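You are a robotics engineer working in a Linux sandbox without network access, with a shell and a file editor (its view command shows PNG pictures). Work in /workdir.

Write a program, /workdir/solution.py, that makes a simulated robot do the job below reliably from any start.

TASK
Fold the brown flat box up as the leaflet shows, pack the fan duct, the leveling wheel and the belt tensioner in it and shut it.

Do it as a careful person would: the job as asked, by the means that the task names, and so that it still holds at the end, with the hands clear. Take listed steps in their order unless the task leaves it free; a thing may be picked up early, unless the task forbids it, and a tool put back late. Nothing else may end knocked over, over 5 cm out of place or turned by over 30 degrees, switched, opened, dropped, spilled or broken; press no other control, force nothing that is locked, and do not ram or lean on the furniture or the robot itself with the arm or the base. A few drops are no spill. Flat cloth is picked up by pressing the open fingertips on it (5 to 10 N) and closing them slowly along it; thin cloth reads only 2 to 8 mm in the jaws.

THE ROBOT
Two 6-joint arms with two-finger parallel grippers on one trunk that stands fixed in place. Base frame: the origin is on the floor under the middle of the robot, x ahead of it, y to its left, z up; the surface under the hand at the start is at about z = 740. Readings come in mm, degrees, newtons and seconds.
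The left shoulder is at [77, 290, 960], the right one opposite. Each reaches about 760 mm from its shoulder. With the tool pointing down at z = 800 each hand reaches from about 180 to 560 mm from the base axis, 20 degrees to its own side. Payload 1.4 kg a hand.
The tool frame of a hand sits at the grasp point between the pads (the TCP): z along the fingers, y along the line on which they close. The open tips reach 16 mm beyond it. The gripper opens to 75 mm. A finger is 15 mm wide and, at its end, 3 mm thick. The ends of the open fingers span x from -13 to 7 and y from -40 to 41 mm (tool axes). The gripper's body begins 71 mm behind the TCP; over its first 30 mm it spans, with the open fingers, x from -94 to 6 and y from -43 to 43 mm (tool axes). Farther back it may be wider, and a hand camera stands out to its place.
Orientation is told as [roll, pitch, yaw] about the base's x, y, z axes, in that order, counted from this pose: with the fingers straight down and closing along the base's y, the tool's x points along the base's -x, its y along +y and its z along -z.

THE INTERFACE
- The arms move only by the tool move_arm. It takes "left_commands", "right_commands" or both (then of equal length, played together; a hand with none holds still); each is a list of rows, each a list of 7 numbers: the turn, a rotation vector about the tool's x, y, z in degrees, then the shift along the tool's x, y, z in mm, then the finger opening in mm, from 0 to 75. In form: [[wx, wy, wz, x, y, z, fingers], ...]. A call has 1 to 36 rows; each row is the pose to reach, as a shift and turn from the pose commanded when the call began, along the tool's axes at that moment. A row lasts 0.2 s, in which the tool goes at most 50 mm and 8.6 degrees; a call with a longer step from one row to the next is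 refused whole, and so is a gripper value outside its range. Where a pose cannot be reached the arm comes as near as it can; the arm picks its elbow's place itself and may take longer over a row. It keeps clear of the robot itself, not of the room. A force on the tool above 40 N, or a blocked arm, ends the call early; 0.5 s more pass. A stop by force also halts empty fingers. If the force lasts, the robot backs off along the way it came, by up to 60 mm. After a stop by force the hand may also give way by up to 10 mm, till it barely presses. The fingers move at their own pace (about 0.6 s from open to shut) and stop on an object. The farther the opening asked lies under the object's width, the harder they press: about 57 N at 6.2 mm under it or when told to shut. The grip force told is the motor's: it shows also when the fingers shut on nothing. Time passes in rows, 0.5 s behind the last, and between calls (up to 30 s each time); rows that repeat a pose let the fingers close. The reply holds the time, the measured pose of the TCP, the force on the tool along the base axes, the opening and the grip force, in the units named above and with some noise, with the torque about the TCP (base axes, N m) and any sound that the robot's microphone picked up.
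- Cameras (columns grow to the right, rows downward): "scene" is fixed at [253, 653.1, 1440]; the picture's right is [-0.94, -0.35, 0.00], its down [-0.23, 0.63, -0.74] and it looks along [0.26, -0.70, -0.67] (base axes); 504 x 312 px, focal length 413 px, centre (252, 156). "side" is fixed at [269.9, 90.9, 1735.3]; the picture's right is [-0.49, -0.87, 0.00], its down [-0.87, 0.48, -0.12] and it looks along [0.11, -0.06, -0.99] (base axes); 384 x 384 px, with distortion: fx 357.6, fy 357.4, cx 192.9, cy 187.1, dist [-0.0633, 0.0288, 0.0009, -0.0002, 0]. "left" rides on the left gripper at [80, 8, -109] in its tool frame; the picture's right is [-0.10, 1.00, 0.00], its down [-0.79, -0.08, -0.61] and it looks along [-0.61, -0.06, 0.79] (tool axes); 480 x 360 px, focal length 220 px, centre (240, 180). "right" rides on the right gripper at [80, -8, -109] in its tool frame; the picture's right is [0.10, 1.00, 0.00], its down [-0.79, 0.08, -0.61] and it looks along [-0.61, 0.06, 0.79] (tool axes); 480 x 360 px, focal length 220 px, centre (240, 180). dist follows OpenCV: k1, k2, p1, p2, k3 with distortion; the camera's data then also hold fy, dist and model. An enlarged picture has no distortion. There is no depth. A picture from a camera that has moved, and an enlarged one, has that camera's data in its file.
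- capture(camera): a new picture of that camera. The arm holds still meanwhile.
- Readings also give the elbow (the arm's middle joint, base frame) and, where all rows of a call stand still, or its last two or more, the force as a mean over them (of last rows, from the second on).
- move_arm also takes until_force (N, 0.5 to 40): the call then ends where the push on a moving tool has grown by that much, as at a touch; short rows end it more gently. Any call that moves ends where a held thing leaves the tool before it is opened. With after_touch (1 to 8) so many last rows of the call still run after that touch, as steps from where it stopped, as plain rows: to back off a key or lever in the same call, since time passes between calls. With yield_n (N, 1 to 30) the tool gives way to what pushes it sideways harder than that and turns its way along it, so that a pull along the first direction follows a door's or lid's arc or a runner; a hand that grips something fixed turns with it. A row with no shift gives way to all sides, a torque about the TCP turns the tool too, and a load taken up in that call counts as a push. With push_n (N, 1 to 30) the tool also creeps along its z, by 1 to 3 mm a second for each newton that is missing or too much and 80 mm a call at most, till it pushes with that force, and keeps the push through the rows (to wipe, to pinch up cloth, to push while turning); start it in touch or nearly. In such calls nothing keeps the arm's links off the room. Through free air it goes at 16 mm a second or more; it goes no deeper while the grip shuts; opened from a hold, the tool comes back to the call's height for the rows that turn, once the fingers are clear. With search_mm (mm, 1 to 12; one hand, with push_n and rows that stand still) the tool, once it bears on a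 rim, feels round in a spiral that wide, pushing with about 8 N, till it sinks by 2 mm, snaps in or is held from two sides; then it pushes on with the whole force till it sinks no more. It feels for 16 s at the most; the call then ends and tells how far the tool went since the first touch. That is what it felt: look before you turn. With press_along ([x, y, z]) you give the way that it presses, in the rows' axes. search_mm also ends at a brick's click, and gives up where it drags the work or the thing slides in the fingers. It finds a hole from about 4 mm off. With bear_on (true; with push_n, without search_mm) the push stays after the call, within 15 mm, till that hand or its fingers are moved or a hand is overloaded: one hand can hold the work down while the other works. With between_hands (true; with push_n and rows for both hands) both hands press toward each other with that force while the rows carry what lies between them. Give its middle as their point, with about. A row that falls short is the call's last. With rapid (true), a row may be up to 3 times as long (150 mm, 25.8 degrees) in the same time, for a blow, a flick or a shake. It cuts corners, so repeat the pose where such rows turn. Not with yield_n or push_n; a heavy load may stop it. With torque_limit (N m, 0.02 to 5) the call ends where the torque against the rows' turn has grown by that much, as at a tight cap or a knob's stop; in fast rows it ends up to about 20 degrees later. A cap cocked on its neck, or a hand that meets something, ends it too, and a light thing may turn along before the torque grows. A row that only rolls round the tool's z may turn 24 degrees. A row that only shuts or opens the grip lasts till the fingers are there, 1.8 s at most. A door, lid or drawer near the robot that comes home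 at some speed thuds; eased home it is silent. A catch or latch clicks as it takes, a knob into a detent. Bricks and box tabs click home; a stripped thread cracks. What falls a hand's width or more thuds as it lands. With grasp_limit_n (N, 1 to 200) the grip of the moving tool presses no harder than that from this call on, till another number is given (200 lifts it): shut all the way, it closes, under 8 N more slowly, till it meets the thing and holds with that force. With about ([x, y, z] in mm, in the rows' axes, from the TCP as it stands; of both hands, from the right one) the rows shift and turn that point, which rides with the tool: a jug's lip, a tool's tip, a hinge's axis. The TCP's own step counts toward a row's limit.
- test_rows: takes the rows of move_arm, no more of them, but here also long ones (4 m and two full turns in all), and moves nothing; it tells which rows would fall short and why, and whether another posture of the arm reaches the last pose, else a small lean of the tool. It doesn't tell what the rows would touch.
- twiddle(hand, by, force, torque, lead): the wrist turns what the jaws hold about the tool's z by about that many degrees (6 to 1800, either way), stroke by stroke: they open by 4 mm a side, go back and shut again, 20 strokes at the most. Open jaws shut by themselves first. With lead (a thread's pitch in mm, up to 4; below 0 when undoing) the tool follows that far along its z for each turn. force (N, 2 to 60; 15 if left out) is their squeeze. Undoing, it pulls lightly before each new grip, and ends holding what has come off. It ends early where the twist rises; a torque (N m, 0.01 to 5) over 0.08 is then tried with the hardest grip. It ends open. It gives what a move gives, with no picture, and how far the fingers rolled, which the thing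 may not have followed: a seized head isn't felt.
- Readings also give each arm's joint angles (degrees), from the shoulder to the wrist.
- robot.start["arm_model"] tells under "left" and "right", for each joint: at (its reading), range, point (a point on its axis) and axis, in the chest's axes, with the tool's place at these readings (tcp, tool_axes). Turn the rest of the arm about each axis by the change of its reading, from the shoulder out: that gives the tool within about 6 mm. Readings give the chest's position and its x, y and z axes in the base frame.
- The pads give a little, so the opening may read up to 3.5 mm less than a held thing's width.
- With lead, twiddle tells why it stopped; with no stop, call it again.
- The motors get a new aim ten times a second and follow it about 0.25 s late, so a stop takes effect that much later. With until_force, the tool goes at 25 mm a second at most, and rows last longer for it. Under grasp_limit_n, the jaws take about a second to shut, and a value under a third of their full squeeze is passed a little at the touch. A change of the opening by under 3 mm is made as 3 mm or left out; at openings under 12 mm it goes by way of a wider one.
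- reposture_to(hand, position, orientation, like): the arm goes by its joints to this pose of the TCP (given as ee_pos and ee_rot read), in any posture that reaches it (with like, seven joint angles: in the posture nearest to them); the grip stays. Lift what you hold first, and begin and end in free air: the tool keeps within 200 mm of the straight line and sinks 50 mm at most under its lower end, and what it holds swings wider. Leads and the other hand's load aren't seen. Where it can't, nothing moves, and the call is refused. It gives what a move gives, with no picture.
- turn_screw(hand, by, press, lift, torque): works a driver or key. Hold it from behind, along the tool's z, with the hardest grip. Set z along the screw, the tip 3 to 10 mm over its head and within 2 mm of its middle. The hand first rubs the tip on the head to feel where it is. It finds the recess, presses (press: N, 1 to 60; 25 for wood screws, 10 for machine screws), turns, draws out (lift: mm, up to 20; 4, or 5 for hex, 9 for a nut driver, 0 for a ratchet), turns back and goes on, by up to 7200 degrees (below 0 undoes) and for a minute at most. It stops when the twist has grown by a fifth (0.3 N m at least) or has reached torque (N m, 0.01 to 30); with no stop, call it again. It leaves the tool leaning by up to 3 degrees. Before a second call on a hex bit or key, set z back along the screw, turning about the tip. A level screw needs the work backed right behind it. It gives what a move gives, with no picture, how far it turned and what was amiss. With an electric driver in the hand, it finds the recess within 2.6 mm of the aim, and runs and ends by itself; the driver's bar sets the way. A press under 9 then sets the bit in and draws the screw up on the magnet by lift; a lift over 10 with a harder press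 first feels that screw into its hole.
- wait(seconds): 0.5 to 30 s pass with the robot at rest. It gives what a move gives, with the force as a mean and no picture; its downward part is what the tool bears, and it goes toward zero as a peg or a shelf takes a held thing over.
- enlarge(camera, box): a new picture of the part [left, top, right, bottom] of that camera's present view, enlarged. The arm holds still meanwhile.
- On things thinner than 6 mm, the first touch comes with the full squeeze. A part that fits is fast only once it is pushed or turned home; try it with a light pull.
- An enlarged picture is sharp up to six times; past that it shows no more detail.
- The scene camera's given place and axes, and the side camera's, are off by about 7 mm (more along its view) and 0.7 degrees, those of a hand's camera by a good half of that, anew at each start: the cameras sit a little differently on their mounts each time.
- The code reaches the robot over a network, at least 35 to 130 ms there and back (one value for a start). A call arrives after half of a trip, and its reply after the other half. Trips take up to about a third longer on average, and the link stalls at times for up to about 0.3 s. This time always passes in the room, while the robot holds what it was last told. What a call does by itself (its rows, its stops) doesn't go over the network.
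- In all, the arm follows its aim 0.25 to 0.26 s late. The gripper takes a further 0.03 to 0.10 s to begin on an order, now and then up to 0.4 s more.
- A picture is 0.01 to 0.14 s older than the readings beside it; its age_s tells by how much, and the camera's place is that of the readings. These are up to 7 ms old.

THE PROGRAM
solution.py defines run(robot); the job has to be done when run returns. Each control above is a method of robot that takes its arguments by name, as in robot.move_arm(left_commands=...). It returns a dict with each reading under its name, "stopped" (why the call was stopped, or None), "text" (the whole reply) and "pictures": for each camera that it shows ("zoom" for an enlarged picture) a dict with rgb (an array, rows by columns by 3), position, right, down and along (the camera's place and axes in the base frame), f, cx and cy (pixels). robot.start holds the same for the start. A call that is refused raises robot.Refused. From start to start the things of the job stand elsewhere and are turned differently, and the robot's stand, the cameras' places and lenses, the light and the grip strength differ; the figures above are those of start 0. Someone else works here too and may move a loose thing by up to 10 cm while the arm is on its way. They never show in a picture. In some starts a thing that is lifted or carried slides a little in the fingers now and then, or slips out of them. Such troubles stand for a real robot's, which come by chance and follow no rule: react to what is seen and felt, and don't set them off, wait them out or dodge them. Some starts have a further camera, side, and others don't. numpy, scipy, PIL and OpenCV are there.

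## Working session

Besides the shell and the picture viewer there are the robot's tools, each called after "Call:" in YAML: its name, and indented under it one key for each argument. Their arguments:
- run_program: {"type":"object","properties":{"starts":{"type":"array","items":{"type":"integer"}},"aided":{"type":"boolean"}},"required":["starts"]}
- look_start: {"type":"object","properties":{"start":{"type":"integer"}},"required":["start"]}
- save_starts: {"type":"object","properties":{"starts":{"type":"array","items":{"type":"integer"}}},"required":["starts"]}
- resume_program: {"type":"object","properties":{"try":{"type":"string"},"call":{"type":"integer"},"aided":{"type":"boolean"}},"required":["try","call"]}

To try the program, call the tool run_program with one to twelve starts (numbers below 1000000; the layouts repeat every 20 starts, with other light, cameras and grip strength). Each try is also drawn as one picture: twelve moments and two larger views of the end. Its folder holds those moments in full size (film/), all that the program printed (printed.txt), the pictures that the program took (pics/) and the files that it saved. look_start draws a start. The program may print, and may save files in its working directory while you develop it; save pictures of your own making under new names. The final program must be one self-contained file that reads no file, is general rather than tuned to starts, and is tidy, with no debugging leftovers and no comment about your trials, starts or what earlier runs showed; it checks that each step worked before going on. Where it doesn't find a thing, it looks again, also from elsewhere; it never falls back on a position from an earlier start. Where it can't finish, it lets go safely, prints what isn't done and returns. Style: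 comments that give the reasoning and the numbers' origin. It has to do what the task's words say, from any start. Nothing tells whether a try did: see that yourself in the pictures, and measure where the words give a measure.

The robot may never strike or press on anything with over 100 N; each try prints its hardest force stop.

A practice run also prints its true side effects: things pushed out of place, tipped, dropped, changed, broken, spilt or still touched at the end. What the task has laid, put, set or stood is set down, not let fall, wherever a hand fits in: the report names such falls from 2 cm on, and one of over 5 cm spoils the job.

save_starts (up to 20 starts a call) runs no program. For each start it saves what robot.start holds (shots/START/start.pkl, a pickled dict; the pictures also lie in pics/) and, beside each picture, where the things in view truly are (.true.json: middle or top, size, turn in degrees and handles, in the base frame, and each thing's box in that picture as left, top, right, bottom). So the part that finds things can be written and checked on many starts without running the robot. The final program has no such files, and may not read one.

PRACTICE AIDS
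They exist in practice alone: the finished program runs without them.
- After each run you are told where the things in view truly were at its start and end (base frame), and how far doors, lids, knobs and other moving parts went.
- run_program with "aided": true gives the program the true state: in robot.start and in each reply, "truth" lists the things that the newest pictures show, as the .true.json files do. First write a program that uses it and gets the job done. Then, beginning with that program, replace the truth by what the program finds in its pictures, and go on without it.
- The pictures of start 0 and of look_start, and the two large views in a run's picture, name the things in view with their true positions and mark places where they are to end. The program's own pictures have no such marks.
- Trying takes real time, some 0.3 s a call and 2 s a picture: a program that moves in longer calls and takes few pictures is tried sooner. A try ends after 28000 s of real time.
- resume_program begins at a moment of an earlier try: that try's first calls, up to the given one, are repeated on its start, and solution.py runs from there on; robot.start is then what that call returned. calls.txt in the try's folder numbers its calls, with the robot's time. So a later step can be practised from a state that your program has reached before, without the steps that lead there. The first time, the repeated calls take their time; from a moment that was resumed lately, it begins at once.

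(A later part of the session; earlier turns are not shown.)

```bash
cd /workdir && cat src/f_worker.py src/h_run.py src/z_dev.py
```

```text
# ---------------------------------------------------------------- working on the box

PARKS = {'left': pose([290, 420, 975], DOWN), 'right': pose([330, -170, 950], DOWN)}
NO_FORCE = (0, 0, 0)

# The room on the table (box frame) that the card and the fingers round it need while the box is flat, while its
# front is folded, and after that. The tray must stay outside it.
FLAT_ROOM = both_halves([(-162, 82), (-120, 127), (-20, 150), (40, 150), (215, 115), (270, 62)])
FRONT_ROOM = both_halves([(-174, 25), (-162, 82), (275, 115)])
BOX_ROOM = both_halves([(-85, 95), (110, 95)])


class Worker:
    """Puts fingers where they are meant to be on the box, moves the box about, looks, and tries again."""

    def __init__(self, robot):
        self.hands = Hands(robot)
        self.eyes = Eyes(robot, self.hands)
        self.go, self.wait, self.angles = self.hands.go, self.hands.wait, self.eyes.angles
        self.cases = [{}]       # the angles that the step under way may leave behind
        self.held = None        # the left tool's pose on the box while it holds it by a wall
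        self.tray = self.first_tray = np.zeros((0, 2))
        self.places = {}        # where each part was last seen

    # ---- hands

    def at(self, hand, T, gap, force=NO_FORCE, box=None):
        """The row that truly brings the tool to the pose T of the box frame, where it pushes with this force."""
        box = self.eyes.box() if box is None else box
        return self.hands.arm[hand].pushing(self.eyes.reading_for(hand, box @ T), box[:3, :3] @ force), gap

    def aim(self, hand, tip, R, force=NO_FORCE, gap=0.0, finger=0):
        """Like at, for a fingertip: that on the tool's +y side (finger=1), the other (-1) or their middle (0)."""
        return self.at(hand, tip_at(tip - R[:, 1] * finger * gap / 2, R), gap, force)

    def tip(self, hand, finger=0):
        return apply(inv(self.eyes.box()) @ self.eyes.tool(hand), [0, finger * self.hands.gap(hand) / 2, TIP])

    def steer(self, hand, legs, gain, trim=NO_FORCE, **options):
        """Play legs of aims (tip, R, force, gap, finger); each makes up for a share of the last one's miss."""
        for leg in legs:
            self.go({hand: [self.aim(hand, np.add(tip, trim), *more) for tip, *more in leg]}, **options)
            trim = trim + gain * (leg[-1][0] - self.tip(hand, *leg[-1][4:]))
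            trim *= 25 / max(np.linalg.norm(trim), 25)
        return trim

    def holder(self, hand, spot, toward, lean, yaw):
        """Rows for a hand that holds the card down with its shut fingers: by height, press and sideways push."""
        def row(z, press=0.0, push=NO_FORCE):
            return self.aim(hand, [*spot, z], leaning(toward, lean, yaw), push - press * Z)
        return row

    @staticmethod
    def landing(row, press, z=CARD):
        """The way down to the height z, by row(z, press). The last of it is slow: 50 mm/s strikes with 40 N.

        The press grows only in touch, for in the air it would throw the soft arm off.
        """
        return [row(z + up) for up in (20, 15, 11, 7, 3.5, 0)] + [
            row(z, n) for n in (1.5, 3, 4.5, 6, 9, 13, 18) if n < press] + [row(z, press)]

    def travel(self, **goals):
        """Take hands to rows through the air, with their tips 45 mm over the parts and over any card near by."""
        rim = apply(self.eyes.box(), rim_at(self.angles()))

        def level(spot):
            off = np.maximum(np.linalg.norm(rim[:, :2] - spot, axis=1) - 110, 0)       # a hand is 110 mm in radius
            return max((rim[:, 2] - off).max(), TABLE + 30) + 45 + TIP
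        self.go({h: self.hands.way_to(h, goal, level) for h, goal in goals.items()}, mm=45, deg=8)
        for hand in goals:
            self.hands.anchor(hand)

    def park(self, hand):
        if any(apart(self.hands.command[hand][0], PARKS[hand]) > 10):
            self.travel(**{hand: (PARKS[hand], 75)})

    def let_go(self):
        """Open the fingers a little and draw them back along themselves."""
        self.held = None
        for hand in HANDS:
            T, gap = self.hands.read(hand), min(self.hands.gap(hand) + 20, 75)
            with suppress(Snag):
                self.go({hand: [(T, gap), (T, gap), (backed(T, 55), gap)]}, grasp_limit_n=200)

    # ---- eyes

    def look(self, hands=HANDS, slack=1.0):
        if not self.eyes.look(hands, self.cases, slack):
            raise Snag('the box is not where it was')
        self.cases = [{}]

    def approach(self, **aims):
        """Bring hands to the rows that their functions give, and look from there till they are truly there."""
        before = self.eyes.box()
        for _ in range(3):
            goals = {h: aim() for h, aim in aims.items()}
            self.travel(**goals)
            self.look(list(aims))
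            if any(apart(before, self.eyes.box()) > [30, 12]):
                raise Snag('the box has moved')
            if all(all(apart(goals[h][0], aim()[0]) < [9, 5]) for h, aim in aims.items()):
                break

    def find_box(self, stray=(168, 60)):
        """Look for the box from above where it last was, and then from elsewhere."""
        self.park('right')
        x, y = np.clip(self.eyes.box()[:2, 3], [320, 130], [420, 330])
        for dx, dy in ((-40, 0), (-40, 140), (50, -30), (-70, 60)):
            self.travel(left=(pose([x + dx, y + dy, 980], DOWN), 75))
            if self.eyes.look(HANDS, self.cases, 10, stray):
                self.cases = [{}]
                return
        raise Trouble('the box is nowhere to be seen')

    def find_part(self, name):
        """Look for a part in the last pictures, and then from several places along the table."""
        for spot in (None, (330, -170), (400, -60), (300, 20), (380, -300)):
            if spot:
                self.park('left')
                self.travel(right=(pose([*spot, 950], DOWN), 75))
                self.eyes.snap('right')
            for picture in self.eyes.pictures[::-1]:
                found = part_in(self.eyes, picture, name)
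                if found:
                    self.places[name] = found[0]
                    return
        raise Trouble(f'the {name} is nowhere to be seen')

    def survey(self):
        """Calibrate the cameras by the fingertips, and find the blank, the parts and their tray."""
        for hand in HANDS:
            for x, y in ((290, 250), (270, 330), (350, 400), (0, 0)):
                if self.eyes.calibrate(hand) or not x:
                    break
                self.travel(**{hand: (pose([x, SIDE[hand] * y, 950], DOWN), 75)})
        self.eyes.expect(Eyes.BOX, [360, 130, 0], 1)        # the middle of the search, which spans the arms' reach
        self.find_box(stray=(252, 180))
        for name in PARTS:
            self.find_part(name)
        near = np.mean([T[:2, 3] for T in self.places.values()], axis=0)
        self.tray = self.first_tray = np.vstack([near, *(tray_in(self.eyes, p, near) for p in self.eyes.pictures)])

    # ---- moving the box

    def crowded(self, box, room, margin):
        planes = ConvexHull(room).equations
        tray = (self.tray - box[:2, 3]) @ box[:2, :2]
        return ((tray @ planes[:, :2].T + planes[:, 2]).max(1) < margin).any()

    def cleared(self, place, room):
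        """This place (x, y, yaw) for the box, moved to the left till the tray is 9 mm outside the room."""
        place = np.array(place, float)
        while self.crowded(on_table(*place), room, 9):
            place[1] += 3
        return place

    def way(self, places, room):
        """The box's places from where it is through these, in quarters, each clear of the tray."""
        way = [self.eyes.state[Eyes.BOX]]
        for place in places:
            way += [self.cleared(step, room) for step in np.linspace(way[-1], place, 5)[1:]]
        return way

    def slide(self, places, room):
        """Slide the box through these places with the left hand, which grips it."""
        way = self.way(places, room)
        try:
            self.go({'left': [self.at('left', self.held, 0, box=on_table(*step)) for step in way[1:]]}, mm=25, deg=6, rest=1)
        finally:
            box = self.eyes.tool('left') @ inv(self.held)
            self.eyes.expect(Eyes.BOX, [*box[:2, 3], way[-1][2] + yaw_of(inv(on_table(*way[-1])) @ box)], [10, 10, 4])

    def drag(self, place, room, press=13):
        """Move the flat blank with a hand pressing on each side; one hand alone slips when it tries to turn it."""
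        # On a turned blank the spot that is nearer to the stand shifts away from it.
        spots = {h: np.array([np.clip(s * self.eyes.state[2], 0, 40), s * (96 if self.angles()[h + ' side'] < 45 else 45), 0])
                 for h, s in SIDE.items()}

        def row(h, z, press=0.0, ahead=np.zeros(3), box=None, lead=0.0):
            """The card rubs on the table with about 0.45 of the press."""
            tip = apply(self.eyes.box() if box is None else box, spots[h] + z * Z) + lead * ahead
            return self.at(h, tip_at(tip, leaning(SIDE[h] * Y, 25)), 0, press * (0.45 * ahead - Z), np.eye(4))

        def pulling(h, before, box, lead=8.0):
            """A fingertip that drags trails its reading by 8 mm."""
            ahead = apply(box, spots[h]) - apply(before, spots[h])
            return row(h, CARD, press, ahead / max(np.linalg.norm(ahead), 3), box, lead)

        def lagging(h):
            ahead = apply(boxes[-1], spots[h]) - apply(boxes[-2], spots[h])
            miss = apply(boxes[-1], spots[h]) - apply(self.eyes.tool(h), TIP * Z)
            return np.clip(8 + miss @ ahead / max(np.linalg.norm(ahead), 3), 0, 25)
        self.approach(**{h: partial(row, h, 70) for h in HANDS})
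        self.go({h: self.landing(partial(row, h), press) for h in HANDS})
        way = self.way([place], room)
        boxes = [on_table(*step) for step in way]
        self.go({h: [pulling(h, *pair) for pair in zip(boxes, boxes[1:])] for h in HANDS}, mm=15, rest=1)
        self.go({h: [pulling(h, *boxes[-2:], 8 + lagging(h))] for h in HANDS}, mm=8, rest=1)      # for a rougher table
        self.eyes.expect(Eyes.BOX, way[-1], [10, 10, 5])
        self.go({h: [row(h, CARD, press), row(h, 8), row(h, 70)] for h in HANDS})
        self.look()

    def take(self, grip):
        """Grip a wall of the box with the left hand."""
        self.approach(left=lambda: self.at('left', backed(grip, 55), 40))
        self.go({'left': [self.at('left', grip, 40), self.at('left', grip, 0)]}, mm=25, rest=2)
        self.held = grip

    def release(self, slack=3.0):
        grip, self.held = self.held, None
        self.go({'left': [(self.hands.command['left'][0], 30)] * 2 + [self.at('left', backed(grip, 65), 30)]}, mm=25)
        self.look(['left'], slack)

    def carry(self, place, room):
        """Move the box by a side wall, and keep hold of it.

        The wrist turns far enough for the left wall up to a yaw of about 100 degrees, and for the right one
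        from 60 on. A box that turns its lid to the robot goes round by a wide way, so the lid clears the stand.
        """
        yaw = self.eyes.state[2]
        if self.held is None and max(yaw, place[2]) < 100:
            wall = panel_frame('left side', self.angles())
            self.take(tip_at(apply(wall, [24, 0, 0]), leaning(Y, 90 - self.angles()['left side'])))
        elif self.held is None:
            self.take(tip_at([-20, -81.5, 20], leaning(Y, 0, 180)))
        round_about = [np.array(via) for via in ((450, 230, 150), (450, 250, 200))
                       if min(yaw, place[2]) + 10 < via[2] < max(yaw, place[2]) - 10]
        self.slide(round_about[::1 if place[2] > yaw else -1] + [place], room)

    def clear_away(self):
        """Park the right hand, and see from there where the tray is now."""
        self.park('right')
        self.tray = np.vstack([self.first_tray, tray_in(self.eyes, self.eyes.snap('right')[0], self.first_tray[0])])

    def move_box(self, place, room):
        """See to it that the box lies free at about this place, where both hands reach what comes next."""
        for _ in range(4):
            off = apart(self.eyes.box(), on_table(*self.cleared(place, room)))
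            if self.held is None and all(off < [22, 9]) and not self.crowded(self.eyes.box(), room, 0):
                return
            self.clear_away()
            if min(self.angles()[h + ' side'] for h in HANDS) < 55:
                self.drag(self.cleared(place, room), room)
            else:
                self.carry(self.cleared(place, room), room)
                self.release()
        raise Snag('the box does not get to its place')

    def achieve(self, what, done, step, *where):
        """Do a step, with the box where it needs it, till the pictures show that it has worked."""
        lost = False
        for _ in range(5):
            try:
                if lost:
                    self.let_go()
                    self.find_box()
                    lost = False
                if not done():
                    if where:
                        self.move_box(*where)
                    step()
                if done():
                    return
                print(f'{what}: not yet')
            except Snag as snag:
                print(f'{what}: {snag}')
                lost = True
        raise Trouble(f'could not {what}')


def run(robot):
    job = Job(robot)
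    try:
        job.survey()
        for step in job.steps():
            job.achieve(*step)
        print('The box is folded, packed and shut.')
    except (Trouble, Snag, robot.Refused) as trouble:
        print(f'Not done: {trouble}. The steps after it are left undone.')
        job.let_go()
    for hand in HANDS:
        with suppress(Snag, robot.Refused):
            job.park(hand)


# ================================================================ DEV ONLY
import pickle, sys, time, traceback
np.set_printoptions(precision=1, suppress=True, linewidth=250)
SHORT={'left side':'LS','right side':'RS','front wall':'FW','wall top':'WT','inner wall':'IW','back wall':'BW','lid':'LID','lid flap':'LF','left front ear':'LFE','right front ear':'RFE','left back ear':'LBE','right back ear':'RBE','left lid wing':'LW','right lid wing':'RW'}
DEV=open('dev.txt','w',buffering=1)
def dev(*a): DEV.write(' '.join(str(x) for x in a)+'\n')
_print=print
def print(*a):
    dev('PRINT',*a); _print(*a)
def slim(r): return {a:b for a,b in r.items() if a not in ('pictures','truth','text','arm_model')}
def i3(v): return '(%s)'%' '.join('%.0f'%x for x in v)
def caller():
    f=sys._getframe(2); out=[]
    while f:
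        n=f.f_code.co_name
        if n=='achieve' or n=='run': break
        if n not in ('go','wait','snap','call','<listcomp>','<lambda>','dev_look','dev_part'): out.append('%s:%d'%(n,f.f_lineno))
        f=f.f_back
    return '<'.join(out[:1]+out[1:][-1:])
class Spy:
    def __init__(s, robot, start):
        s.r, s.start, s.Refused = robot, start, robot.Refused
        s.n, s.log, s.angles, s.box, s.things, s.job, s.shown, s.tilt, s.looks = 0, [], {}, None, {}, None, {}, 0, []
        s.note(robot.start); s.last = robot.start; s.caps={}
    def note(s, r):
        s.fresh = []
        for t in r.get('truth') or []:
            s.things[t['name']] = t
            if 'now' in t and t['name'][15:] in SHORT: s.angles[t['name'][15:]] = t['now']; s.fresh.append(t['name'][15:])
            if t['name'] == 'brown flat box': s.box = on_table(*t['centre'][:2], t['yaw'] + 90); s.tilt = t['tilt']
    def changes(s):
        o=''
        if s.box is not None:
            b=np.r_[s.box[:2,3],yaw_of(s.box),s.tilt]
            if np.abs(b-s.shown.get('box',0)).max()>0.9: o+=' box%s'%i3(b); s.shown['box']=b
        for k in s.fresh:
            if abs(s.angles[k]-s.shown.get(k,0))>1.9: o+=' %s %.0f'%(SHORT[k],s.angles[k]); s.shown[k]=s.angles[k]
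        for k in PARTS:
            if k in s.things:
                t=s.things[k]; b=np.r_[t['centre'],t['yaw']+90,t['tilt']]
                if np.abs(b-s.shown.get(k,0)).max()>1.5: o+=' %s%s'%(k.split()[1],i3(b)); s.shown[k]=b
        return o
    def __getattr__(s, k):
        f = getattr(s.r, k)
        def call(**kw):
            who=caller(); r = f(**kw); s.n += 1; s.note(r); o=''
            if 'left_ee_pos' in r: s.last = r
            if k=='capture': s.caps[kw['camera']]=(s.n,{a:b for a,b in r['pictures'][kw['camera']].items() if a!='rgb'})
            else:
                j=s.job; keep=j.hands.last; j.hands.last=r
                for h in HANDS:
                    if h+'_commands' in kw or (k=='wait' and j.tip(h)[2]<140):
                        o+=' %s%s g%.0f F%s'%(h[0].upper(),i3(j.tip(h)),r[h+'_finger_gap'],i3(j.eyes.box()[:3,:3].T@r[h+'_force']))
                j.hands.last=keep
                for key in r:
                    if key=='heard' or 'out of reach' in key or (key=='stopped' and r[key]): o+=' !!%s: %s'%(key,str(r[key])[:150])
            c=s.changes()
            s.log.append(dict(n=s.n, call=k, kw=kw, who=who, last=slim(s.last), angles=dict(s.angles), box=s.box, state=s.job.eyes.state.copy()))
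            if k!='capture' or c: dev('%3d %3.0f'%(s.n,s.last['time_s']),who,o,'|'+c if c else '')
            return r
        return call
_look,_best,_part=Eyes.look,Eyes.best_fit,part_in
def dev_best(E,*a):
    f=_best(E,*a); E.fits.append(f); return f
def dev_look(E,hands,cases=({},),slack=1.0,stray=(132,48)):
    s=E.robot; E.fits=[]; t=time.process_time()
    rec=dict(hands=list(hands),cases=cases,slack=slack,stray=stray,state=E.state.copy(),spread=E.spread.copy(),locked=set(E.locked),mount=dict(E.mount),last=slim(E.hands.last))
    ok=_look(E,hands,cases,slack,stray)
    rec.update(caps={h:s.caps[h] for h in hands},angles=dict(s.angles),fresh=list(s.fresh),box=s.box,n=s.n,ok=ok,after=E.state.copy(),things={k:s.things.get(k) for k in PARTS}); s.looks.append(rec)
    o=' '.join('[sc %.0f n %.0f sh %.2f su %.0f]'%f[:4] for f in (E.fits[:1]+[max(E.fits[1:],key=lambda f:f.score)] if len(E.fits)>1 else E.fits))
    o+=' at%s'%i3(E.state[:3])
    if s.box is not None:
        d=inv(s.box)@E.box(); o+=' err%s'%i3(np.r_[d[:2,3],yaw_of(d)])
    for k,a in E.angles().items():
        if k in s.angles and abs(a-s.angles[k])>5 and k in s.fresh or k in cases[0]: o+=' %s %.0f/%.0f'%(SHORT[k],a,s.angles.get(k,np.nan))
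    dev('%3d     LOOK'%s.n,''.join(h[0] for h in hands),'' if ok else 'FAILED',o,'%.1fs'%(time.process_time()-t))
    return ok
def dev_part(E,p,name):
    r=_part(E,p,name); s=E.robot; t=s.things.get(name)
    if r:
        o=i3(np.r_[r[0][:3,3],yaw_of(r[0])])
        if t: o+=' true%s'%i3(np.r_[t['centre'],t['yaw']+90])
        if s.box is not None: o+=' inbox%s'%i3((inv(E.box())@r[0])[:3,3])
    dev('%3d     PART'%s.n,p.hand[0],name,o+' whole %d'%r[1] if r else None)
    return r
Eyes.look,Eyes.best_fit,part_in=dev_look,dev_best,dev_part
def run(robot):
    ck=pickle.load(open('/workdir/runs/%s/ck_%s.pkl'%RESUME,'rb')) if RESUME else None
    start=ck['start'] if ck else robot.start
    if not ck: pickle.dump({k:v for k,v in start.items() if k!='text'},open('start.pkl','wb'))
    spy=Spy(robot,start); j=spy.job=Job(spy); H,E=j.hands,j.eyes
    def save(k):
        pickle.dump(dict(start={a:b for a,b in start.items() if a not in('text','truth')},spy={a:getattr(spy,a) for a in ('n','angles','box','things','shown','tilt')},x0=x0,
            H=dict(last=slim(H.last),command=H.command,clicks=H.clicks),latest={h:H.arm[h].latest for h in HANDS},
            E={a:getattr(E,a) for a in ('state','spread','locked','mount')},
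            j={a:b for a,b in vars(j).items() if a not in ('hands','eyes','go','wait','angles')}),open('ck_%d.pkl'%k,'wb'))
    try:
        if ck:
            vars(spy).update(ck['spy']); x0=E.state[0]=ck['x0']
        else:
            j.survey(); x0=E.state[0]; dev('mount',{h:(inv(E.given_mount[h])@E.mount[h])[:3,3] for h in HANDS},'tray',len(j.tray))
        for k,step in enumerate(j.steps()):
            if ck and k<RESUME[1]: continue
            if ck and k==RESUME[1]:
                vars(H).update(ck['H']); vars(E).update(ck['E']); vars(j).update(ck['j'])
                for h in HANDS: H.arm[h].latest=ck['latest'][h]
            save(k); dev('== %d %s (call %d)'%(k,step[0],spy.n))
            j.achieve(*step)
            if k==STOP: break
        else:
            print('The box is folded, packed and shut.')
    except (Trouble, Snag, robot.Refused) as trouble:
        print(f'Not done: {trouble}.')
        j.let_go()
    except Exception:
        print(traceback.format_exc())
    try:
        for hand in HANDS:
            with suppress(Snag, robot.Refused):
                j.park(hand)
        spy.wait(seconds=2)
    finally:
        dev('END',{SHORT[k]:round(v) for k,v in spy.angles.items()})
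        pickle.dump(dict(log=spy.log,looks=spy.looks),open('log.pkl','wb'))
```

```bash
cd /workdir && cat src/g_job.py
```

```text
# ---------------------------------------------------------------- the job
# Creases spring back: a fold keeps a third of its angle if that is small, and 0.6 of it if it is large and held
# for some seconds. So each is bent far beyond its mark. A crease yields at about 1.7 N mm for each mm of its
# length; that gives the moments below.

HOLD = 24.0     # N with which one hand keeps the blank from sliding while the other pushes on an edge
LOCKED = {'front wall': 89, 'wall top': 85, 'inner wall': 94,
          'left side': 89, 'right side': 89, 'left front ear': 90, 'right front ear': 90}


class Job(Worker):
    """The steps of the leaflet. Coordinates are in the box frame."""
    seatings = 0
    foothold = -59.5        # the fingers guide the flap in if they stand on the front wall between x = -64 and -55.5

    def outcomes(self, name, angles, *also):
        """Note the angles that a crease may be left at, and the creases that may change a little with it."""
        self.cases = [{name: a, **{other: self.angles()[other] for other in also}} for a in angles]

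    # ---- sides

    def start_side(self, other):
        """Give a side crease a first bend, so that a finger gets under its edge.

        No finger gets under flat card. So this side is held down, and the other hand presses on the opposite
        edge and lifts it by friction: the whole blank hinges up on the held side's crease.
        """
        hand = OTHER[other]
        s, name = SIDE[hand], other + ' side'
        holder = self.holder(other, [0, -s * 96], -s * Y, 25, 0)
        radius = 206 if self.angles()[hand + ' side'] < 45 else 164     # to that side's edge or, if it stands, its foot

        def finger(y, z, force=NO_FORCE):
            return self.aim(hand, [0, s * y, z], leaning(s * Y, 12), np.multiply(force, [1, s, 1]), 50, s)

        def arc(a, press=12):
            (c, n), lift = cos_sin(a), 1 + min(0.12 * a, 2)
            return finger(-86 + radius * c, 1 + radius * n, [0, -press * c - lift * n, -press * n + lift * c])
        self.approach(**{other: lambda: holder(70), hand: lambda: finger(140, 70)})
        self.outcomes(name, (19, 0), hand + ' side', other + ' lid wing')
        self.go({other: self.landing(holder, HOLD), hand: self.landing(lambda z, n=0: finger(138, z, -n * Z), 4, -1)})
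        self.go({other: [holder(CARD, HOLD), holder(CARD, HOLD, 4 * s * Y)],
                 hand: [finger(radius - 82, -1, [0, -4, -4]), finger(radius - 86, -1, [0, -12, -4])]}, mm=12)
        self.go({hand: [arc(a) for a in np.linspace(0, 54, 10)]}, mm=12)
        self.wait(3)
        self.go({hand: [arc(a) for a in (40, 30, 20)] + [arc(12, 3), finger(140, 55)]}, mm=25)
        self.go({other: [holder(8), holder(70)], hand: [finger(140, 70)]})
        self.look(slack=12)

    def side_up(self, hand):
        """Slip the shut fingers under a side, and push it up and far over while the bottom is held."""
        s, other, name = SIDE[hand], OTHER[hand], hand + ' side'
        holder = self.holder(other, [0, -s * 15], -s * Y, 25, 0)

        def finger(y, z):
            return self.aim(hand, [0, s * y, z], leaning(s * Y, 33))

        def arc(a):
            R = leaning(s * Y, np.interp(a, [45, 80, 105, 140], [33, 14, 12, 30]))
            moment = np.clip((a - first) / 14, 0, 1) * np.interp(a, [35, 60, 75, 90], [150, 210, 210, 175])
            return bearing(name, {name: a}, name, 43.5, np.interp(a, [100, 135], [27, 31]), R, moment)
        self.approach(**{other: lambda: holder(70), hand: lambda: finger(140, 70)})
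        first = self.angles()[name]
        self.outcomes(name, (80, 55, 25, 5), hand + ' front ear', hand + ' back ear')
        self.go({other: self.landing(holder, HOLD) + [holder(CARD, HOLD, 3 * s * Y)],
                 hand: [finger(138, z) for z in (30, 30, 26, 22, 18, 14, 10, SCOOP)] + [finger(y, SCOOP) for y in (132, 123, 114)]})
        trim = self.steer(hand, [[arc(a) for a in (min(first + 8, 35), 40, 55, 65, 75)]], 0.8 * Z, mm=10)
        self.steer(hand, [[arc(a) for a in leg] for leg in ((90, 105, 118), (133, 148), (156,))],
                   0.4 * Y + 0.8 * Z, trim, mm=10)
        self.wait(3.5)
        self.go({hand: [finger(70, 30), finger(90, 40), finger(115, 45), finger(115, 70)],
                 other: [holder(CARD, HOLD)]}, mm=25)
        self.go({other: [holder(8), holder(70)]})
        self.look(slack=5)
        if self.angles()[name] < 25:        # the finger did not get under it
            self.start_side(hand)

    # ---- ears

    def ear_in(self, which, end):
        """Sweep an ear round with the side of the shut fingers: the left hand at the back, the right at the front."""
        name, hand = f'{which} {end} ear', 'left' if end == 'back' else 'right'
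        if end == 'back':
            holder = self.holder('right', [-48, 15], -X, 32, -90)
        else:
            holder = self.holder('left', [25, 25], X, 25, -90)
        fingers = np.array([[x, y * (2.3 + 0.17 * d), -d] for d in np.linspace(0, 26, 5)
                            for x in (7, -5 - 1.1 * d) for y in (1, -1)])       # the corners of their last 26 mm

        def arc(a, off=0.0):
            angles = {**self.angles(), name: a}
            inward = panel_frame(name, angles)[:3, 2]
            toward = (X * (10 if end == 'back' else -22) - 12 * inward) * [1, 1, 0]
            R = leaning(toward, np.linalg.norm(toward), 0 if end == 'back' else SIDE[which] * np.clip(a, 0, 75))
            point, force = bending(name, angles, name, 34, CARD / 2 + off, 0 if off else 55 * np.clip(a / 30, 0, 1))
            corners = fingers @ R.T
            foremost = np.average(corners, axis=0, weights=np.exp(corners @ inward / 2))
            return point - [*foremost[:2], 5], R, force

        def above(a, off):
            tip, R, _ = arc(a, off)
            return self.aim(hand, [*tip[:2], 75], R)
        first = np.clip(self.angles()[name] - 10, 0, 40)
        self.approach(**{OTHER[hand]: lambda: holder(70), hand: lambda: above(first, 12)})
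        self.outcomes(name, (84, 50, 10), which + ' side')
        self.go({OTHER[hand]: self.landing(holder, 14), hand: [above(first, 12), self.aim(hand, *arc(first, 12))]})
        legs = np.linspace(first, 60, 4), (80, 100, 120), (137, 152)
        self.steer(hand, [[arc(a) for a in leg] for leg in legs], 0.6, mm=14)
        self.wait(3)
        self.go({hand: [self.aim(hand, *arc(140, 10)), above(140, 10)],
                 OTHER[hand]: [holder(CARD, 14), holder(8), holder(70)]}, mm=25)
        self.look(slack=3)

    # ---- front

    def front_edge_height(self):
        return apply(panel_frame('inner wall', self.angles()), [42, 0, -CARD / 2])[2]

    def start_front(self):
        """Press on the inner wall's edge and lift it by friction, so that a finger gets under it afterwards."""
        holder = self.holder('left', [25, 25], X, 25, -90)

        def edge(x, z, push=0.0, lift=0.0):
            return np.array([x, 0, z]), leaning(-X, 12, -90), [push, 0, lift], 50, -1

        def finger(*values):
            return self.aim('right', *edge(*values))
        self.approach(left=lambda: holder(70), right=lambda: finger(-170, 70))
        self.cases = [{'front wall': a / 8, 'wall top': a, 'inner wall': a / 4} for a in (20, 0, 45)]
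        self.go({'left': self.landing(holder, HOLD), 'right': self.landing(lambda z, n=0: finger(-169, z, 0, -n), 4, -1)})
        self.go({'left': [holder(CARD, HOLD), holder(CARD, HOLD, -5 * X)],
                 'right': [finger(-158, -1, 4, -4), finger(-154, -1, 11, -4)]}, mm=12)
        # The edge's own way round the double crease, with a force that turns from pressing on it to lifting it.
        legs = ((-155, 7, 11, 2), (-152, 17, 11, 2), (-147, 28, 10, 2)), ((-140, 38, 9, 0), (-134, 44, 9, -1))
        trim = self.steer('right', [[edge(*v) for v in leg] for leg in legs], 0.6, mm=6)
        for _ in range(5):      # the crease gives way all at once, so the rest goes by small steps
            if self.tip('right', -1)[0] < -130:
                trim = self.steer('right', [[edge(-126, 45, 8, -2)]], 0.4, trim, mm=6)
        self.wait(2.5)
        self.go({'right': [finger(-145, 52), finger(-170, 58), finger(-170, 70)],
                 'left': [holder(CARD, HOLD), holder(8), holder(70)]}, mm=25)
        self.look(slack=5)

    def front_over(self):
        """Raise the front wall, roll the inner wall over the ears, and pinch the two together."""
        holder = self.holder('left', [25, 25], X, 25, -90)

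        def finger(x, z, lean, gap=0.0, press=0.0, y=0.0):
            return self.aim('right', [x, y, z], leaning(-X, lean, -90), -press * Z, gap, 1)

        def rising(a):
            load = np.clip((a - first) / 14, 0, 1)
            angles = {'front wall': a, 'wall top': max(bent - 18, 0) + 8 * load, 'inner wall': 8 * load}
            R = leaning(-X, np.interp(a, [30, 70], [33, 20]), -90)
            return *bearing('front wall', angles, 'inner wall', 42, reach, R, 230 * load), 0, 1

        def rolling(a, gap, lean):
            """One finger rolls the inner wall while the other, opening, stays outside and backs the front wall."""
            P = panel_frame('inner wall', {'front wall': 90, 'wall top': a / 2, 'inner wall': a / 2})
            force = np.maximum(P[:3, 2] * 8 * min(a / 28, 1), [0, -8, -8])
            return apply(P, [28, 0, -2.5]) - [1.5, 0, 1.5], leaning(-X, lean, -90), force, gap, 1
        self.approach(left=lambda: holder(70), right=lambda: finger(-172, 70, 33))
        first, bent = self.angles()['front wall'], self.angles()['wall top'] + self.angles()['inner wall']
        # The more the double crease is bent, the nearer to it the push must be for the front wall to rise.
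        reach = np.interp(bent, [22, 45], [26, 8])
        self.cases = [LOCKED] + [{**{name: self.angles()[name] for name in LOCKED}, 'front wall': a, 'wall top': b,
                                  'inner wall': b / 2} for a, b in ((60, 60), (45, 25), (10, 20))]
        hold = self.landing(holder, HOLD) + [holder(CARD, HOLD, -3 * X)]
        if first > 30 and bent > 75:        # it has sprung open again: the outer finger sets the front wall up
            self.go({'left': hold, 'right': [finger(-71, 95, 30, 40), finger(-71, 53, 30, 40)]}, mm=20)
            trim, legs = NO_FORCE, (((80, 40, 30),), ((110, 36, 14), (120, 36, 8)))
        else:
            self.go({'left': hold, 'right': [finger(-170, z, 33) for z in (30, 30, 26, 22, 18, 14, 10, SCOOP)]
                     + [finger(x, SCOOP, 33) for x in np.linspace(-164, -120 - 1.1 * reach, 3)]})
            legs = (min(first + 6, 24), 30), (45, 60), (75, 88)
            trim = self.steer('right', [[rising(a) for a in leg] for leg in legs], 0.8, mm=10)
            legs = (((25, 0, 20), (40, 10, 20)), ((55, 25, 20), (70, 45, 18)),
                    ((85, 58, 16), (100, 58, 14)), ((110, 45, 12), (120, 36, 8)))
            legs = [leg for leg in ([v for v in leg if v[0] > min(bent, 90)] for leg in legs) if leg]
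        y = self.steer('right', [[rolling(*v) for v in leg] for leg in legs], 0.8, trim, mm=8, deg=3, rest=1)[1]
        for row in (finger(-37, 23, 4, 31, 8, y), finger(-37, 13, 2, 31, 2, y)):
            self.go({'right': [row]}, mm=6, deg=3, rest=2)
        # As the pinch eases, the fingers slide down the walls and wipe the tabs into their slots.
        for top in (14, 22, 22):
            if self.hands.clicks < 2:
                self.go({'right': [finger(-56, top, 2, 16, 0, y)]}, mm=6, deg=3, rest=1, grasp_limit_n=200)
                self.go({'right': [finger(-64, top, 2, 0, 0, y)]}, rest=2)
                for squeeze, z, press in ((25, top, 4), (12, top - 4, 8), (8, 5, 10), (8, 3, 12)):
                    self.go({'right': [finger(-64, z, 2, 0, press, y)]}, mm=6, rest=3, grasp_limit_n=squeeze)
        self.go({'right': [finger(-53, 8, 2, 20, 0, y)]}, rest=2, grasp_limit_n=200)
        self.go({'right': [finger(-48, 15, 2, 30), finger(-48, 85, 2, 30)],
                 'left': [holder(CARD, HOLD), holder(8), holder(70)]}, mm=20)
        self.look(slack=5)

    def seat_tabs(self):
        """Press on the wall's top over both tabs till they click home."""
        def fingers(z, press=0.0):
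            return self.aim('left', [-63, 0, z], leaning(X, 0, 180), -press * Z, 75)
        self.park('right')
        self.approach(left=lambda: fingers(100))
        self.cases = [LOCKED, {'front wall': 60, 'wall top': 60, 'inner wall': 30}]
        self.go({'left': self.landing(fingers, 8, 46)}, rest=2)
        for press in (16, 26):
            self.go({'left': [fingers(46, press - 4), fingers(46, press)]}, rest=2)
        self.go({'left': [fingers(52), fingers(110)]})
        self.look(['left'], slack=3)

    def lock_front(self):
        if self.front_edge_height() < 10.5 and self.angles()['front wall'] < 30:
            self.start_front()
        if self.angles()['front wall'] < 82:
            self.hands.clicks = self.seatings = 0
            self.front_over()
        if self.angles()['front wall'] >= 82:
            self.seat_tabs()
            self.seatings += 1

    def front_locked(self):
        """The wall stands, and both tabs have clicked; or, unheard, it has stayed up through three seatings."""
        return self.angles()['front wall'] >= 82 and self.seatings >= (1 if self.hands.clicks >= 2 else 3)

    # ---- back wall and lid

    def back_wall_up(self, place):
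        """Tip the box up by its front wall, over the back crease: the lid stays on the table and bends up on it."""
        grip = tip_at([-63.2, 0, 22], leaning(Y, 15, -90))
        self.clear_away()
        self.take(grip)
        self.slide([self.cleared(place, BOX_ROOM)], BOX_ROOM)
        self.outcomes('back wall', (36, 15), 'lid')

        def tipped(a):
            hinge = pose([0, 0, -3 * min(a / 20, 1)]) @ inv(folded({'back wall': a})['back wall'])
            return self.at('left', hinge @ grip, 0)
        level = self.eyes.tool('left')
        try:
            self.go({'left': [tipped(a) for a in np.linspace(0, 84, 10)]}, mm=25, rest=1)
            self.wait(4)
        finally:        # whatever happens, the box is set down before it is let go
            reached = apart(level, self.eyes.tool('left'))[1]
            self.go({'left': [tipped(a) for a in np.linspace(reached, 0, 9)[1:]]}, mm=25, rest=1)
        self.release(slack=8)

    def pinch(self, hand, name, tip, toward, flip):
        """Rows for a hand that holds a panel by its faces, with its tips at a point of the blank, from a side."""
        side = unit([*toward, 0])
        grip = tip_at([*tip, CARD / 2], frame(-side, flip * np.cross(Z, side)))

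        def row(angles={}, back=0.0, gap=0.0):
            return self.at(hand, folded({**self.angles(), **angles})[name] @ backed(grip, back), gap)
        return row

    def twist(self, hand, pinch, peak, rest, seconds):
        """Bend a pinched panel to the peak angles, hold it, ease it back to about where it will rest, and let go."""
        def ramp(a, b, count):
            return [pinch({name: a[name] + s * (b[name] - a[name]) for name in b}) for s in np.linspace(0, 1, count)[1:]]
        self.go({hand: ramp(self.angles(), peak, 11)}, rest=1)
        self.wait(seconds)
        self.go({hand: ramp(peak, rest, 5) + [pinch(rest, gap=28)] * 2 + [pinch(rest, 60, 28)]}, mm=25)

    def wing_in(self, which, place):
        """The left hand turns the box so that the right one can roll a wing over, from the lid's free end."""
        s, name = SIDE[which], which + ' lid wing'
        pinch = self.pinch('right', name, (203, s * 103), (0.966, s * 0.26), -s)
        if self.held is None:
            self.clear_away()
        self.carry(self.cleared(place, BOX_ROOM), BOX_ROOM)
        self.approach(right=lambda: pinch(back=55, gap=45))
        self.outcomes(name, (90, 55, 10), 'back wall', 'lid', 'lid flap')
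        self.go({'right': [pinch(gap=45), pinch()]}, mm=25, rest=2)
        self.twist('right', pinch, {name: 165, 'back wall': 41}, {name: 92, 'back wall': 39}, 5)
        self.look(['right'], slack=6)

    def flap_in(self):
        """Fold the flap to about 62 degrees. Short of square, it presses on the front wall and holds the lid shut."""
        holder = self.holder('right', [-15, 10], [-1, 0.3, 0], 28, -90)
        pinch = self.pinch('left', 'lid flap', (248, 0), (1, 0), 1)
        self.approach(left=lambda: pinch(back=55, gap=45))
        self.approach(right=lambda: holder(70))
        self.outcomes('lid flap', (62, 30, 0), 'back wall', 'lid')
        self.go({'right': self.landing(holder, 16)})
        self.go({'left': [pinch(gap=45), pinch()]}, mm=25, rest=2)
        self.twist('left', pinch, {'back wall': 16, 'lid': 0, 'lid flap': 116},
                   {'back wall': 33, 'lid': 0, 'lid flap': 62}, 3)
        self.go({'right': [holder(8), holder(70)]})
        self.look(slack=4)

    # ---- packing

    def packed(self, name):
        """Whether a part lies on the bottom, out of the way of the wings and the flap."""
        low, high = np.percentile(apply(inv(self.eyes.box()) @ self.places[name], PARTS[name].shape), (0, 100), axis=0)
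        return low[0] > -50 and high[0] < 68 and low[1] > -74 and high[1] < 74

    def grasp(self, name):
        """The fingertips' place, the yaw and the lean with which the right hand takes a part across its width.

        The hand leans alike at the berth, so the part stays level. 15 degrees keep it off the lid, and at 38 its
        camera nears the table. Between them it leans just enough to reach with the elbow bent by 40 degrees.
        """
        part, place, arm = PARTS[name], self.places[name], self.hands.arm['right']
        tip = apply(place, [*part.grip, 5])
        heading = np.degrees(np.arctan2(*(tip - arm.shoulder)[1::-1]))
        yaw = heading if name == 'leveling wheel' else heading + (yaw_of(place) - heading + 90) % 180 - 90
        ends = pose(tip, rot(Z, yaw)), self.eyes.box() @ pose([*part.berth[:2], 35], rot(Z, part.berth[2]))
        for lean in range(15, 39):
            if all(arm.posture(self.eyes.reading_for('right', T @ tip_at(NO_FORCE, leaning(-X, lean))))[2] > 40 for T in ends):
                break
        return tip, yaw, lean

    def hover(self, name):
        """Bring the right hand before a part, till it shows whole and where it was last seen."""
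        for _ in range(5):
            tip, yaw, lean = self.grasp(name)
            self.travel(right=self.at('right', backed(tip_at(tip, rot(Z, yaw) @ leaning(-X, lean)), 70), 75, box=np.eye(4)))
            last, found = self.places[name], part_in(self.eyes, self.eyes.snap('right')[0], name)
            if not found:
                self.find_part(name)
                continue
            self.places[name], whole = found
            turned = 0 if name == 'leveling wheel' else abs((yaw_of(inv(last) @ found[0]) + 90) % 180 - 90)
            if whole and apart(last, found[0])[0] < 15 and turned < 10:
                return
        raise Snag(f'the {name} does not show clearly')

    def pack(self, name):
        """Take a part and set it down in its berth."""
        def source(up, gap, back=0.0):
            return self.at('right', backed(tip_at(tip + up * Z, rot(Z, yaw) @ leaning(-X, lean)), back), gap, box=np.eye(4))

        def target(up, gap, shift=NO_FORCE):
            spot = offset + shift + [*part.berth[:2], CARD + 5 + up]
            return self.aim('right', spot, rot(Z, part.berth[2]) @ leaning(-X, lean), gap=gap)
        part = PARTS[name]
        self.park('left')
        self.hover(name)
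        if self.packed(name):
            return
        tip, yaw, lean = self.grasp(name)
        offset = rot(Z, yaw_of(self.places[name]) - yaw + part.berth[2]) @ [*part.grip, 0]
        # A part travels low, and rises over the 46 mm wall only 130 mm before its berth.
        way = apply(inv(self.eyes.box()), tip) * [1, 1, 0] - [*part.berth[:2], 0]
        far = np.linalg.norm(way) > 170
        self.go({'right': [source(0, 75, back) for back in (30, 20, 13, 8, 4, 0)]}, mm=20, rest=1)
        self.go({'right': [source(0, 0)]}, rest=3, grasp_limit_n=30)
        self.go({'right': [source(28 if far else 56, 0)]}, mm=15)
        try:
            if self.hands.gap('right') > 12:
                self.go({'right': [target(56, 0, 130 * unit(way) if far else way), target(56, 0)]}, mm=25, rest=1)
            if self.hands.gap('right') < 12:
                raise Snag(f'the {name} is not in the fingers')
            self.look()
            self.go({'right': [target(up, 0) for up in (56, 18, 12, 8, 5, 2, 0)]}, mm=12, rest=1)
        except Snag:
            if self.hands.gap('right') > 12:        # set it down where it is
                T = self.hands.read('right')
                self.go({'right': [(pose([*T[:2, 3], TABLE + TIP + 6], T[:3, :3]), 0)]}, mm=10, until_force=8)
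            raise
        gap = self.hands.gap('right') + 12
        self.go({'right': [target(0, gap)] * 2 + [target(30, gap), target(85, 75)]}, mm=20, grasp_limit_n=200)
        self.look(slack=6)
        self.find_part(name)

    # ---- shutting

    def lid_shut(self):
        angles = self.angles()
        return angles['back wall'] > 78 and angles['back wall'] + angles['lid'] > 172

    def shut(self):
        """The left hand brings the lid down, and the right fingers, standing on the front wall, guide its flap in."""
        def heel(x, z, lean, press=0.0):
            """The right fingertips, by the corner on which they stand."""
            R = leaning(-X, lean, 180)
            return self.aim('right', [x, 0, z] + 5 * R[:, 0], R, -press * Z, 55)

        def corner(wall, lid, back=0.0, up=0.0, push=0.0):
            """The left fingers behind the lid's free end. They keep 50 mm aside, clear of the right hand's camera."""
            end = apply(panel_frame('lid', {'back wall': wall, 'lid': lid}), [123, -50, 0])
            return self.aim('left', end + [7 + back, 0, up - 22], leaning(X, 8, -90), -push * X)

        def face(wall, lid, push, lean=52, off=2):
            """The left fingertips on the lid's outer face, 100 mm from its crease."""
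            P = panel_frame('lid', {'back wall': wall, 'lid': lid})
            R = leaning([*cos_sin(-30), 0], lean, np.interp(lean, [15, 42], [-90, -130]))
            return self.aim('left', apply(P, [100, -50, -off]), R, push * P[:3, 2])
        self.park('left')
        x = self.foothold - 4
        self.approach(right=lambda: heel(x, 85, 36))
        for attempt in range(3):
            self.go({'right': self.landing(lambda z, n=0: heel(x, z, 36, n), 16, 46)[2 * bool(attempt):]}, rest=1)
            self.look(['right'], slack=2)
            miss = self.foothold - self.tip('right')[0]
            if abs(miss) < 2.2 or attempt == 2:
                break
            x += np.clip(0.8 * miss, -6, 6)
        wall, lid = self.angles()['back wall'], self.angles()['lid']
        if wall + lid < 100:
            self.approach(left=lambda: corner(wall, lid, 18, 60))
            way = [corner(wall + (75 - wall) * s, lid + max(12 - lid, 0) * s, push=2) for s in np.linspace(0.2, 1, 5)]
            way = [corner(wall, lid, 18), corner(wall, lid), *way, face(85, max(lid, 20), 2, 15), face(90, max(lid, 30), 2, 27)]
        else:       # it has been down before
            self.approach(left=lambda: face(wall, lid, 0, 42, 50))
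            way = [face(wall, lid, 0, 42)]
        self.cases = [{'back wall': a, 'lid': b, 'lid flap': c}
                      for a, b, c in ((88, 94, 86), (82, 72, 65), (80, 52, 62), (62, 35, 62), (48, 15, 62))]
        self.go({'left': way + [face(90, max(lid, 45), 2, 42), face(90, 64, 2)]}, mm=16)
        # The flap's edge now lies on the right fingers. As they stand up, they push it over the inside of the box.
        self.go({'right': [heel(x, 46, lean, 16) for lean in (31, 24, 17, 8, 0)]}, deg=3, rest=1)
        for push in (7, 11, 16, 20):
            self.go({'left': [face(90, 74, push - 3), face(90, 80, push)]}, mm=4, rest=2)
            # The left tip is 95 mm high while the edge sticks on the fingers, and 76 mm if it stands on the wall.
            height = self.tip('left')[2]
            if height < 69:
                break
            self.go({'right': [heel(x, 46, lean, 16) for lean in (6, -3, 0)]}, deg=3)
        if height < 69:
            self.go({'left': [face(90, 82, 4)]}, mm=6)
        else:
            self.foothold += 2 * (height < 85)
            self.go({'left': [face(90, 64, 0), face(85, 45, 0, 42, 25)]}, mm=8)
        self.go({'right': [heel(x, 46, 8, 8), heel(x, 47, 12), heel(x - 10, 53, 18), heel(x - 45, 85, 30)]}, mm=10)
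        if height < 69:
            for lid, push in ((88, 7), (92, 12)):
                self.go({'left': [face(90, lid, push)]}, mm=3, rest=2)
            self.wait(3)
            self.go({'left': [face(90, 92, 6)] + [face(90, lid, 0) for lid in (86, 76, 60)]}, mm=5)
        self.go({'left': [(pose([0, 0, 70]) @ self.hands.command['left'][0], 0)]})
        self.wait(5)
        self.look(slack=4)

    # ---- all of it

    def steps(self):
        """Each step as (what, check, action, and where the box must lie for it)."""
        def over(name, angle):
            return lambda: self.angles()[name] > angle
        # The box comes 100 mm nearer at most, for a far blank means a far table edge.
        flat = (max(328, self.eyes.state[0] - 100), 120, 0), FLAT_ROOM
        turned, last = ((356, 160, 78), FRONT_ROOM), ((370, 135, 108), BOX_ROOM)
        for h in HANDS:
            yield f'start the {h} side', over(h + ' side', 10), partial(self.start_side, h), *flat
        for h in HANDS[::-1]:
            yield f'fold the {h} side up', over(h + ' side', 68), partial(self.side_up, h), *flat
        for end in ('back', 'front'):
            for h in HANDS[::-1]:
                yield f'fold the {h} {end} ear in', over(f'{h} {end} ear', 68), partial(self.ear_in, h, end), *turned
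        yield 'start the front wall', lambda: self.front_edge_height() > 10.5, self.start_front, *turned
        yield 'lock the front wall', self.front_locked, self.lock_front, *turned
        self.eyes.lock(LOCKED)
        yield 'fold the back wall up', over('back wall', 27), partial(self.back_wall_up, (355, 140, 90))
        for h, place in zip(HANDS, ((420, 260, 242), (455, 250, 266))):
            yield f'fold the {h} wing in', over(h + ' lid wing', 82), partial(self.wing_in, h, place)
        yield 'fold the flap in', over('lid flap', 46), self.flap_in, *last
        for name in PARTS:
            yield f'pack the {name}', partial(self.packed, name), partial(self.pack, name), *last
        yield 'shut the lid', self.lid_shut, self.shut, *last
```

```bash
cd /workdir && cat src/c_box.py src/e_parts.py; cat dev/show.sh
```

```text
# ---------------------------------------------------------------- the box
# Box frame: origin on the table under the middle of the bottom, x toward the lid, z up.
# The outlines (mm) were measured in close pictures of the flat blank.

CARD = 3.0
SCOOP = 7.0         # height of a fingertip that slips under a raised edge; any lower, it may jam on the table


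def both_halves(half):
    return half + [(x, -y) for x, y in half[::-1]]


def blank():
    """name: (parent, point on the crease, direction from the crease to the free edge, outline)."""
    panels = {
        'bottom': (None, (0, 0), (1, 0), both_halves([(-66.5, 81.5), (66.5, 81.5)])),
        'front wall': ('bottom', (-66.5, 0), (-1, 0), both_halves([(-109.7, 83), (-66.5, 83)])),
        'wall top': ('front wall', (-109.7, 0), (-1, 0), both_halves([(-116.2, 79), (-109.7, 79)])),
        'inner wall': ('wall top', (-116.2, 0), (-1, 0), both_halves(
            [(-158, 28), (-160.5, 28), (-160.5, 61), (-158, 61), (-158, 77), (-116.2, 79)])),
        'back wall': ('bottom', (66.5, 0), (1, 0), both_halves([(66.5, 81.5), (110, 81.5)])),
        'lid': ('back wall', (110, 0), (1, 0), both_halves([(110, 77), (233, 77)])),
        'lid flap': ('lid', (233, 0), (1, 0), both_halves([(233, 71.5), (268, 60)])),
    }
    for hand, s in zip(HANDS, (1, -1)):
        def mirrored(*points):
            return [(x, s * y) for x, y in points][::s]
        side = hand + ' side'
        panels[side] = ('bottom', (0, s * 81.5), (0, s), mirrored((-63, 81.5), (-63, 125), (63.3, 125), (63.3, 81.5)))
        panels[hand + ' front ear'] = (side, (-63, s * 104), (-1, 0), mirrored(
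            (-119.5, 85), (-119.5, 113), (-101.5, 123), (-63, 123), (-63, 85)))
        panels[hand + ' back ear'] = (side, (63.3, s * 104), (1, 0), mirrored(
            (63.3, 85), (63.3, 123), (95, 123), (114, 112), (114, 85)))
        panels[hand + ' lid wing'] = ('lid', (171.5, s * 77), (0, s), mirrored(
            (117, 77), (124, 92), (138, 104), (156, 111.5), (213.5, 111.5), (226, 77)))
    return panels


PANELS = blank()
CREASES = [name for name in PANELS if name != 'bottom']


def crease_frame(name):
    """In the flat blank: origin on the crease, x toward the free edge, z out of the inner face."""
    _, point, out, _ = PANELS[name]
    return pose([*point, CARD / 2], frame(Z, [*out, 0]))


CREASE_FRAME = {name: crease_frame(name) for name in PANELS}


def folded(angles):
    """For each panel, the motion from its place in the flat blank to its place at these angles."""
    motion = {'bottom': np.eye(4)}
    for name in CREASES:
        C = CREASE_FRAME[name]
        motion[name] = motion[PANELS[name][0]] @ C @ pose(R=turn(-Y * angles.get(name, 0.0))) @ inv(C)
    return motion


def panel_frame(name, angles):
    """The crease frame of a panel, carried along to where the panel stands at these angles."""
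    return folded(angles)[name] @ CREASE_FRAME[name]




def bending(crease, angles, panel, r, off, moment):
    """A point r along a panel and off behind it, and the force there that gives the crease this moment (N mm)."""
    point = apply(panel_frame(panel, angles), [r, 0, -off])
    C = panel_frame(crease, angles)
    axis, radius = -C[:3, 1], point - C[:3, 3]
    radius -= axis * (radius @ axis)
    return point, moment * np.cross(axis, radius) / (radius @ radius)


def bearing(crease, angles, panel, edge, r, R, moment):
    """Tip, axes and force of a finger that bends a crease from behind a panel, with its tip r along the panel.

    A finger that stands steeper than the panel bears on the panel's edge instead of with its tip.
    """
    P = panel_frame(panel, angles)
    out, _, inward = -R[:, 2] @ P[:3, :3]
    slope = np.clip(inward / max(out, 0.1) + 0.17, 0, 1)        # 0.17 is the finger's own taper
    force = bending(crease, angles, panel, np.interp(slope, [0, 0.2], [r, edge]), 0, moment)[1]
    force -= P[:3, 0] * np.linalg.norm(force) * slope * 0.6
    tip = apply(P, [r, 0, -4 - (edge - r) * slope])
    tip[2] = max(tip[2], SCOOP)
    return tip, R, force


# ---------------------------------------------------------------- seeing the parts
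# A part is told by its colour (red and blue are log colours over green), and placed by its shape: the corners,
# in mm, of the convex body round it, measured in close pictures. It is gripped at `grip`, which is in that frame,
# and is set down in the box at `berth`: clear of the walls by 10 mm and more, where the lid's wings and flap go.

Part = namedtuple('Part', 'colour shape grip berth')
PARTS = {
    'fan duct': Part((160, 200, 0.14),
                     block((-21.5, 3.3), (-23.3, 23.3), (0, 19)) + block((21.5,), (-13, 13), (0, 19)),
                     (-8, 0), (24, 35, 0)),
    'leveling wheel': Part((-25, 14, 0.2),
                           [(*(22.5 * np.array(cos_sin(a))), z) for a in range(0, 360, 15) for z in (0, 18)],
                           (0, 0), (22, -33, -30)),
    'belt tensioner': Part((39, 62, 0.33),
                           block((-12, 12), (-27, 27), (0, 18)),
                           (0, 0), (-21, 0, 0)),
}
COMPASS = np.array([cos_sin(a) for a in range(0, 360, 15)])


def within_work(points):
    """Whether points lie on the part of the table that the arms work on."""
    return (points[..., 0] > 180) & (points[..., 0] < 720) & (np.abs(points[..., 1]) < 420)


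def part_mask(picture, name):
    low, high, least = PARTS[name].colour
    mask = (picture.hue > low) & (picture.hue < high) & (picture.saturation > least) & (picture.light > -2.2)
    return cv2.medianBlur(np.uint8(mask), 3)


def part_in(eyes, picture, name):
    """The pose of a part's underside, and whether all of it is in view; None if the picture does not show it."""
    part, camera = PARTS[name], eyes.camera(picture, eyes.state)
    mask = part_mask(picture, name)
    count, labels = cv2.connectedComponents(cv2.dilate(mask, np.ones((7, 7))))
    blobs = []
    for k in range(1, count):
        pixels = np.argwhere((labels == k) & (mask > 0))[:, ::-1]
        middle = picture.ground(camera, pixels.mean(0, keepdims=True), 15)[0]
        area = len(pixels) * (picture.project(camera, middle)[1] / picture.f) ** 2
        if within_work(middle) and 200 < area < 4000:       # mm2; the parts show 700 to 2300
            blobs.append((area, pixels, middle))
    if not blobs:
        return None
    _, pixels, middle = max(blobs, key=lambda blob: blob[0])
    # The shape is fitted to how far the blob reaches each way, but for the ways in which it may be cut off.
    reach = pixels @ COMPASS.T
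    beyond = pixels[reach.argmax(0)] + 3 * COMPASS
    hidden = np.isfinite(cast(camera[:3, 3], picture.rays(camera, beyond), eyes.hands_in(picture, eyes.state))).any(1)
    free = picture.holds(beyond, 1) & ~hidden

    def placed(v):
        return pose([*v[:2], TABLE + 3.5], rot(Z, v[2]))        # the tray's floor is 4 mm high, the card 3 mm

    def misfit(v):
        shown = picture.project(camera, apply(placed(v), part.shape))[0] @ COMPASS.T
        return np.r_[(shown.max(0) - reach.max(0))[free], (v[:2] - middle[:2]) / 20]
    fits = [least_squares(misfit, [*middle[:2], yaw], loss='soft_l1') for yaw in range(0, 360, 60)]
    return placed(min(fits, key=lambda fit: fit.cost).x), free.mean() > 0.85


def tray_in(eyes, picture, near):
    """Points (x, y) all over the dark tray round this place, as far as the picture shows it."""
    camera = eyes.camera(picture, eyes.state)
    rows, columns = np.mgrid[2:picture.light.shape[0]:4, 2:picture.light.shape[1]:4]
    pixels = np.c_[columns.ravel(), rows.ravel()]
    points = picture.ground(camera, pixels, 5)[:, :2]
    off = np.linalg.norm(points - near, axis=1)
    dark = (picture.light[rows, columns] < -0.48) & (picture.brown[rows, columns] < BROWN / 2)
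    dark = dark.ravel() & (off < 200)
    dark &= np.isinf(cast(camera[:3, 3], picture.rays(camera, pixels), eyes.hands_in(picture, eyes.state))).all(1)
    dark = cv2.morphologyEx(np.uint8(dark).reshape(rows.shape), cv2.MORPH_OPEN, np.ones((3, 3)))
    labels = cv2.connectedComponents(dark)[1].ravel()
    return points[np.isin(labels, labels[(off < 70) & (labels > 0)])]
# show.sh RUN_startN from to   (steps)
awk -v a="$2" -v b="$3" '/^== /{p=($2>=a && $2<=b)} p' /workdir/runs/$1/dev.txt | sed -E 's/ *!!stopped: stopped in/ !!/; s/\(the readings are from.*//; s/:[0-9]+<[a-z_]+:[0-9]+//; s/ 0\.[0-9]s$//; s/ +/ /g; s/F\(/(/g' | cut -c1-${4:-170}
```

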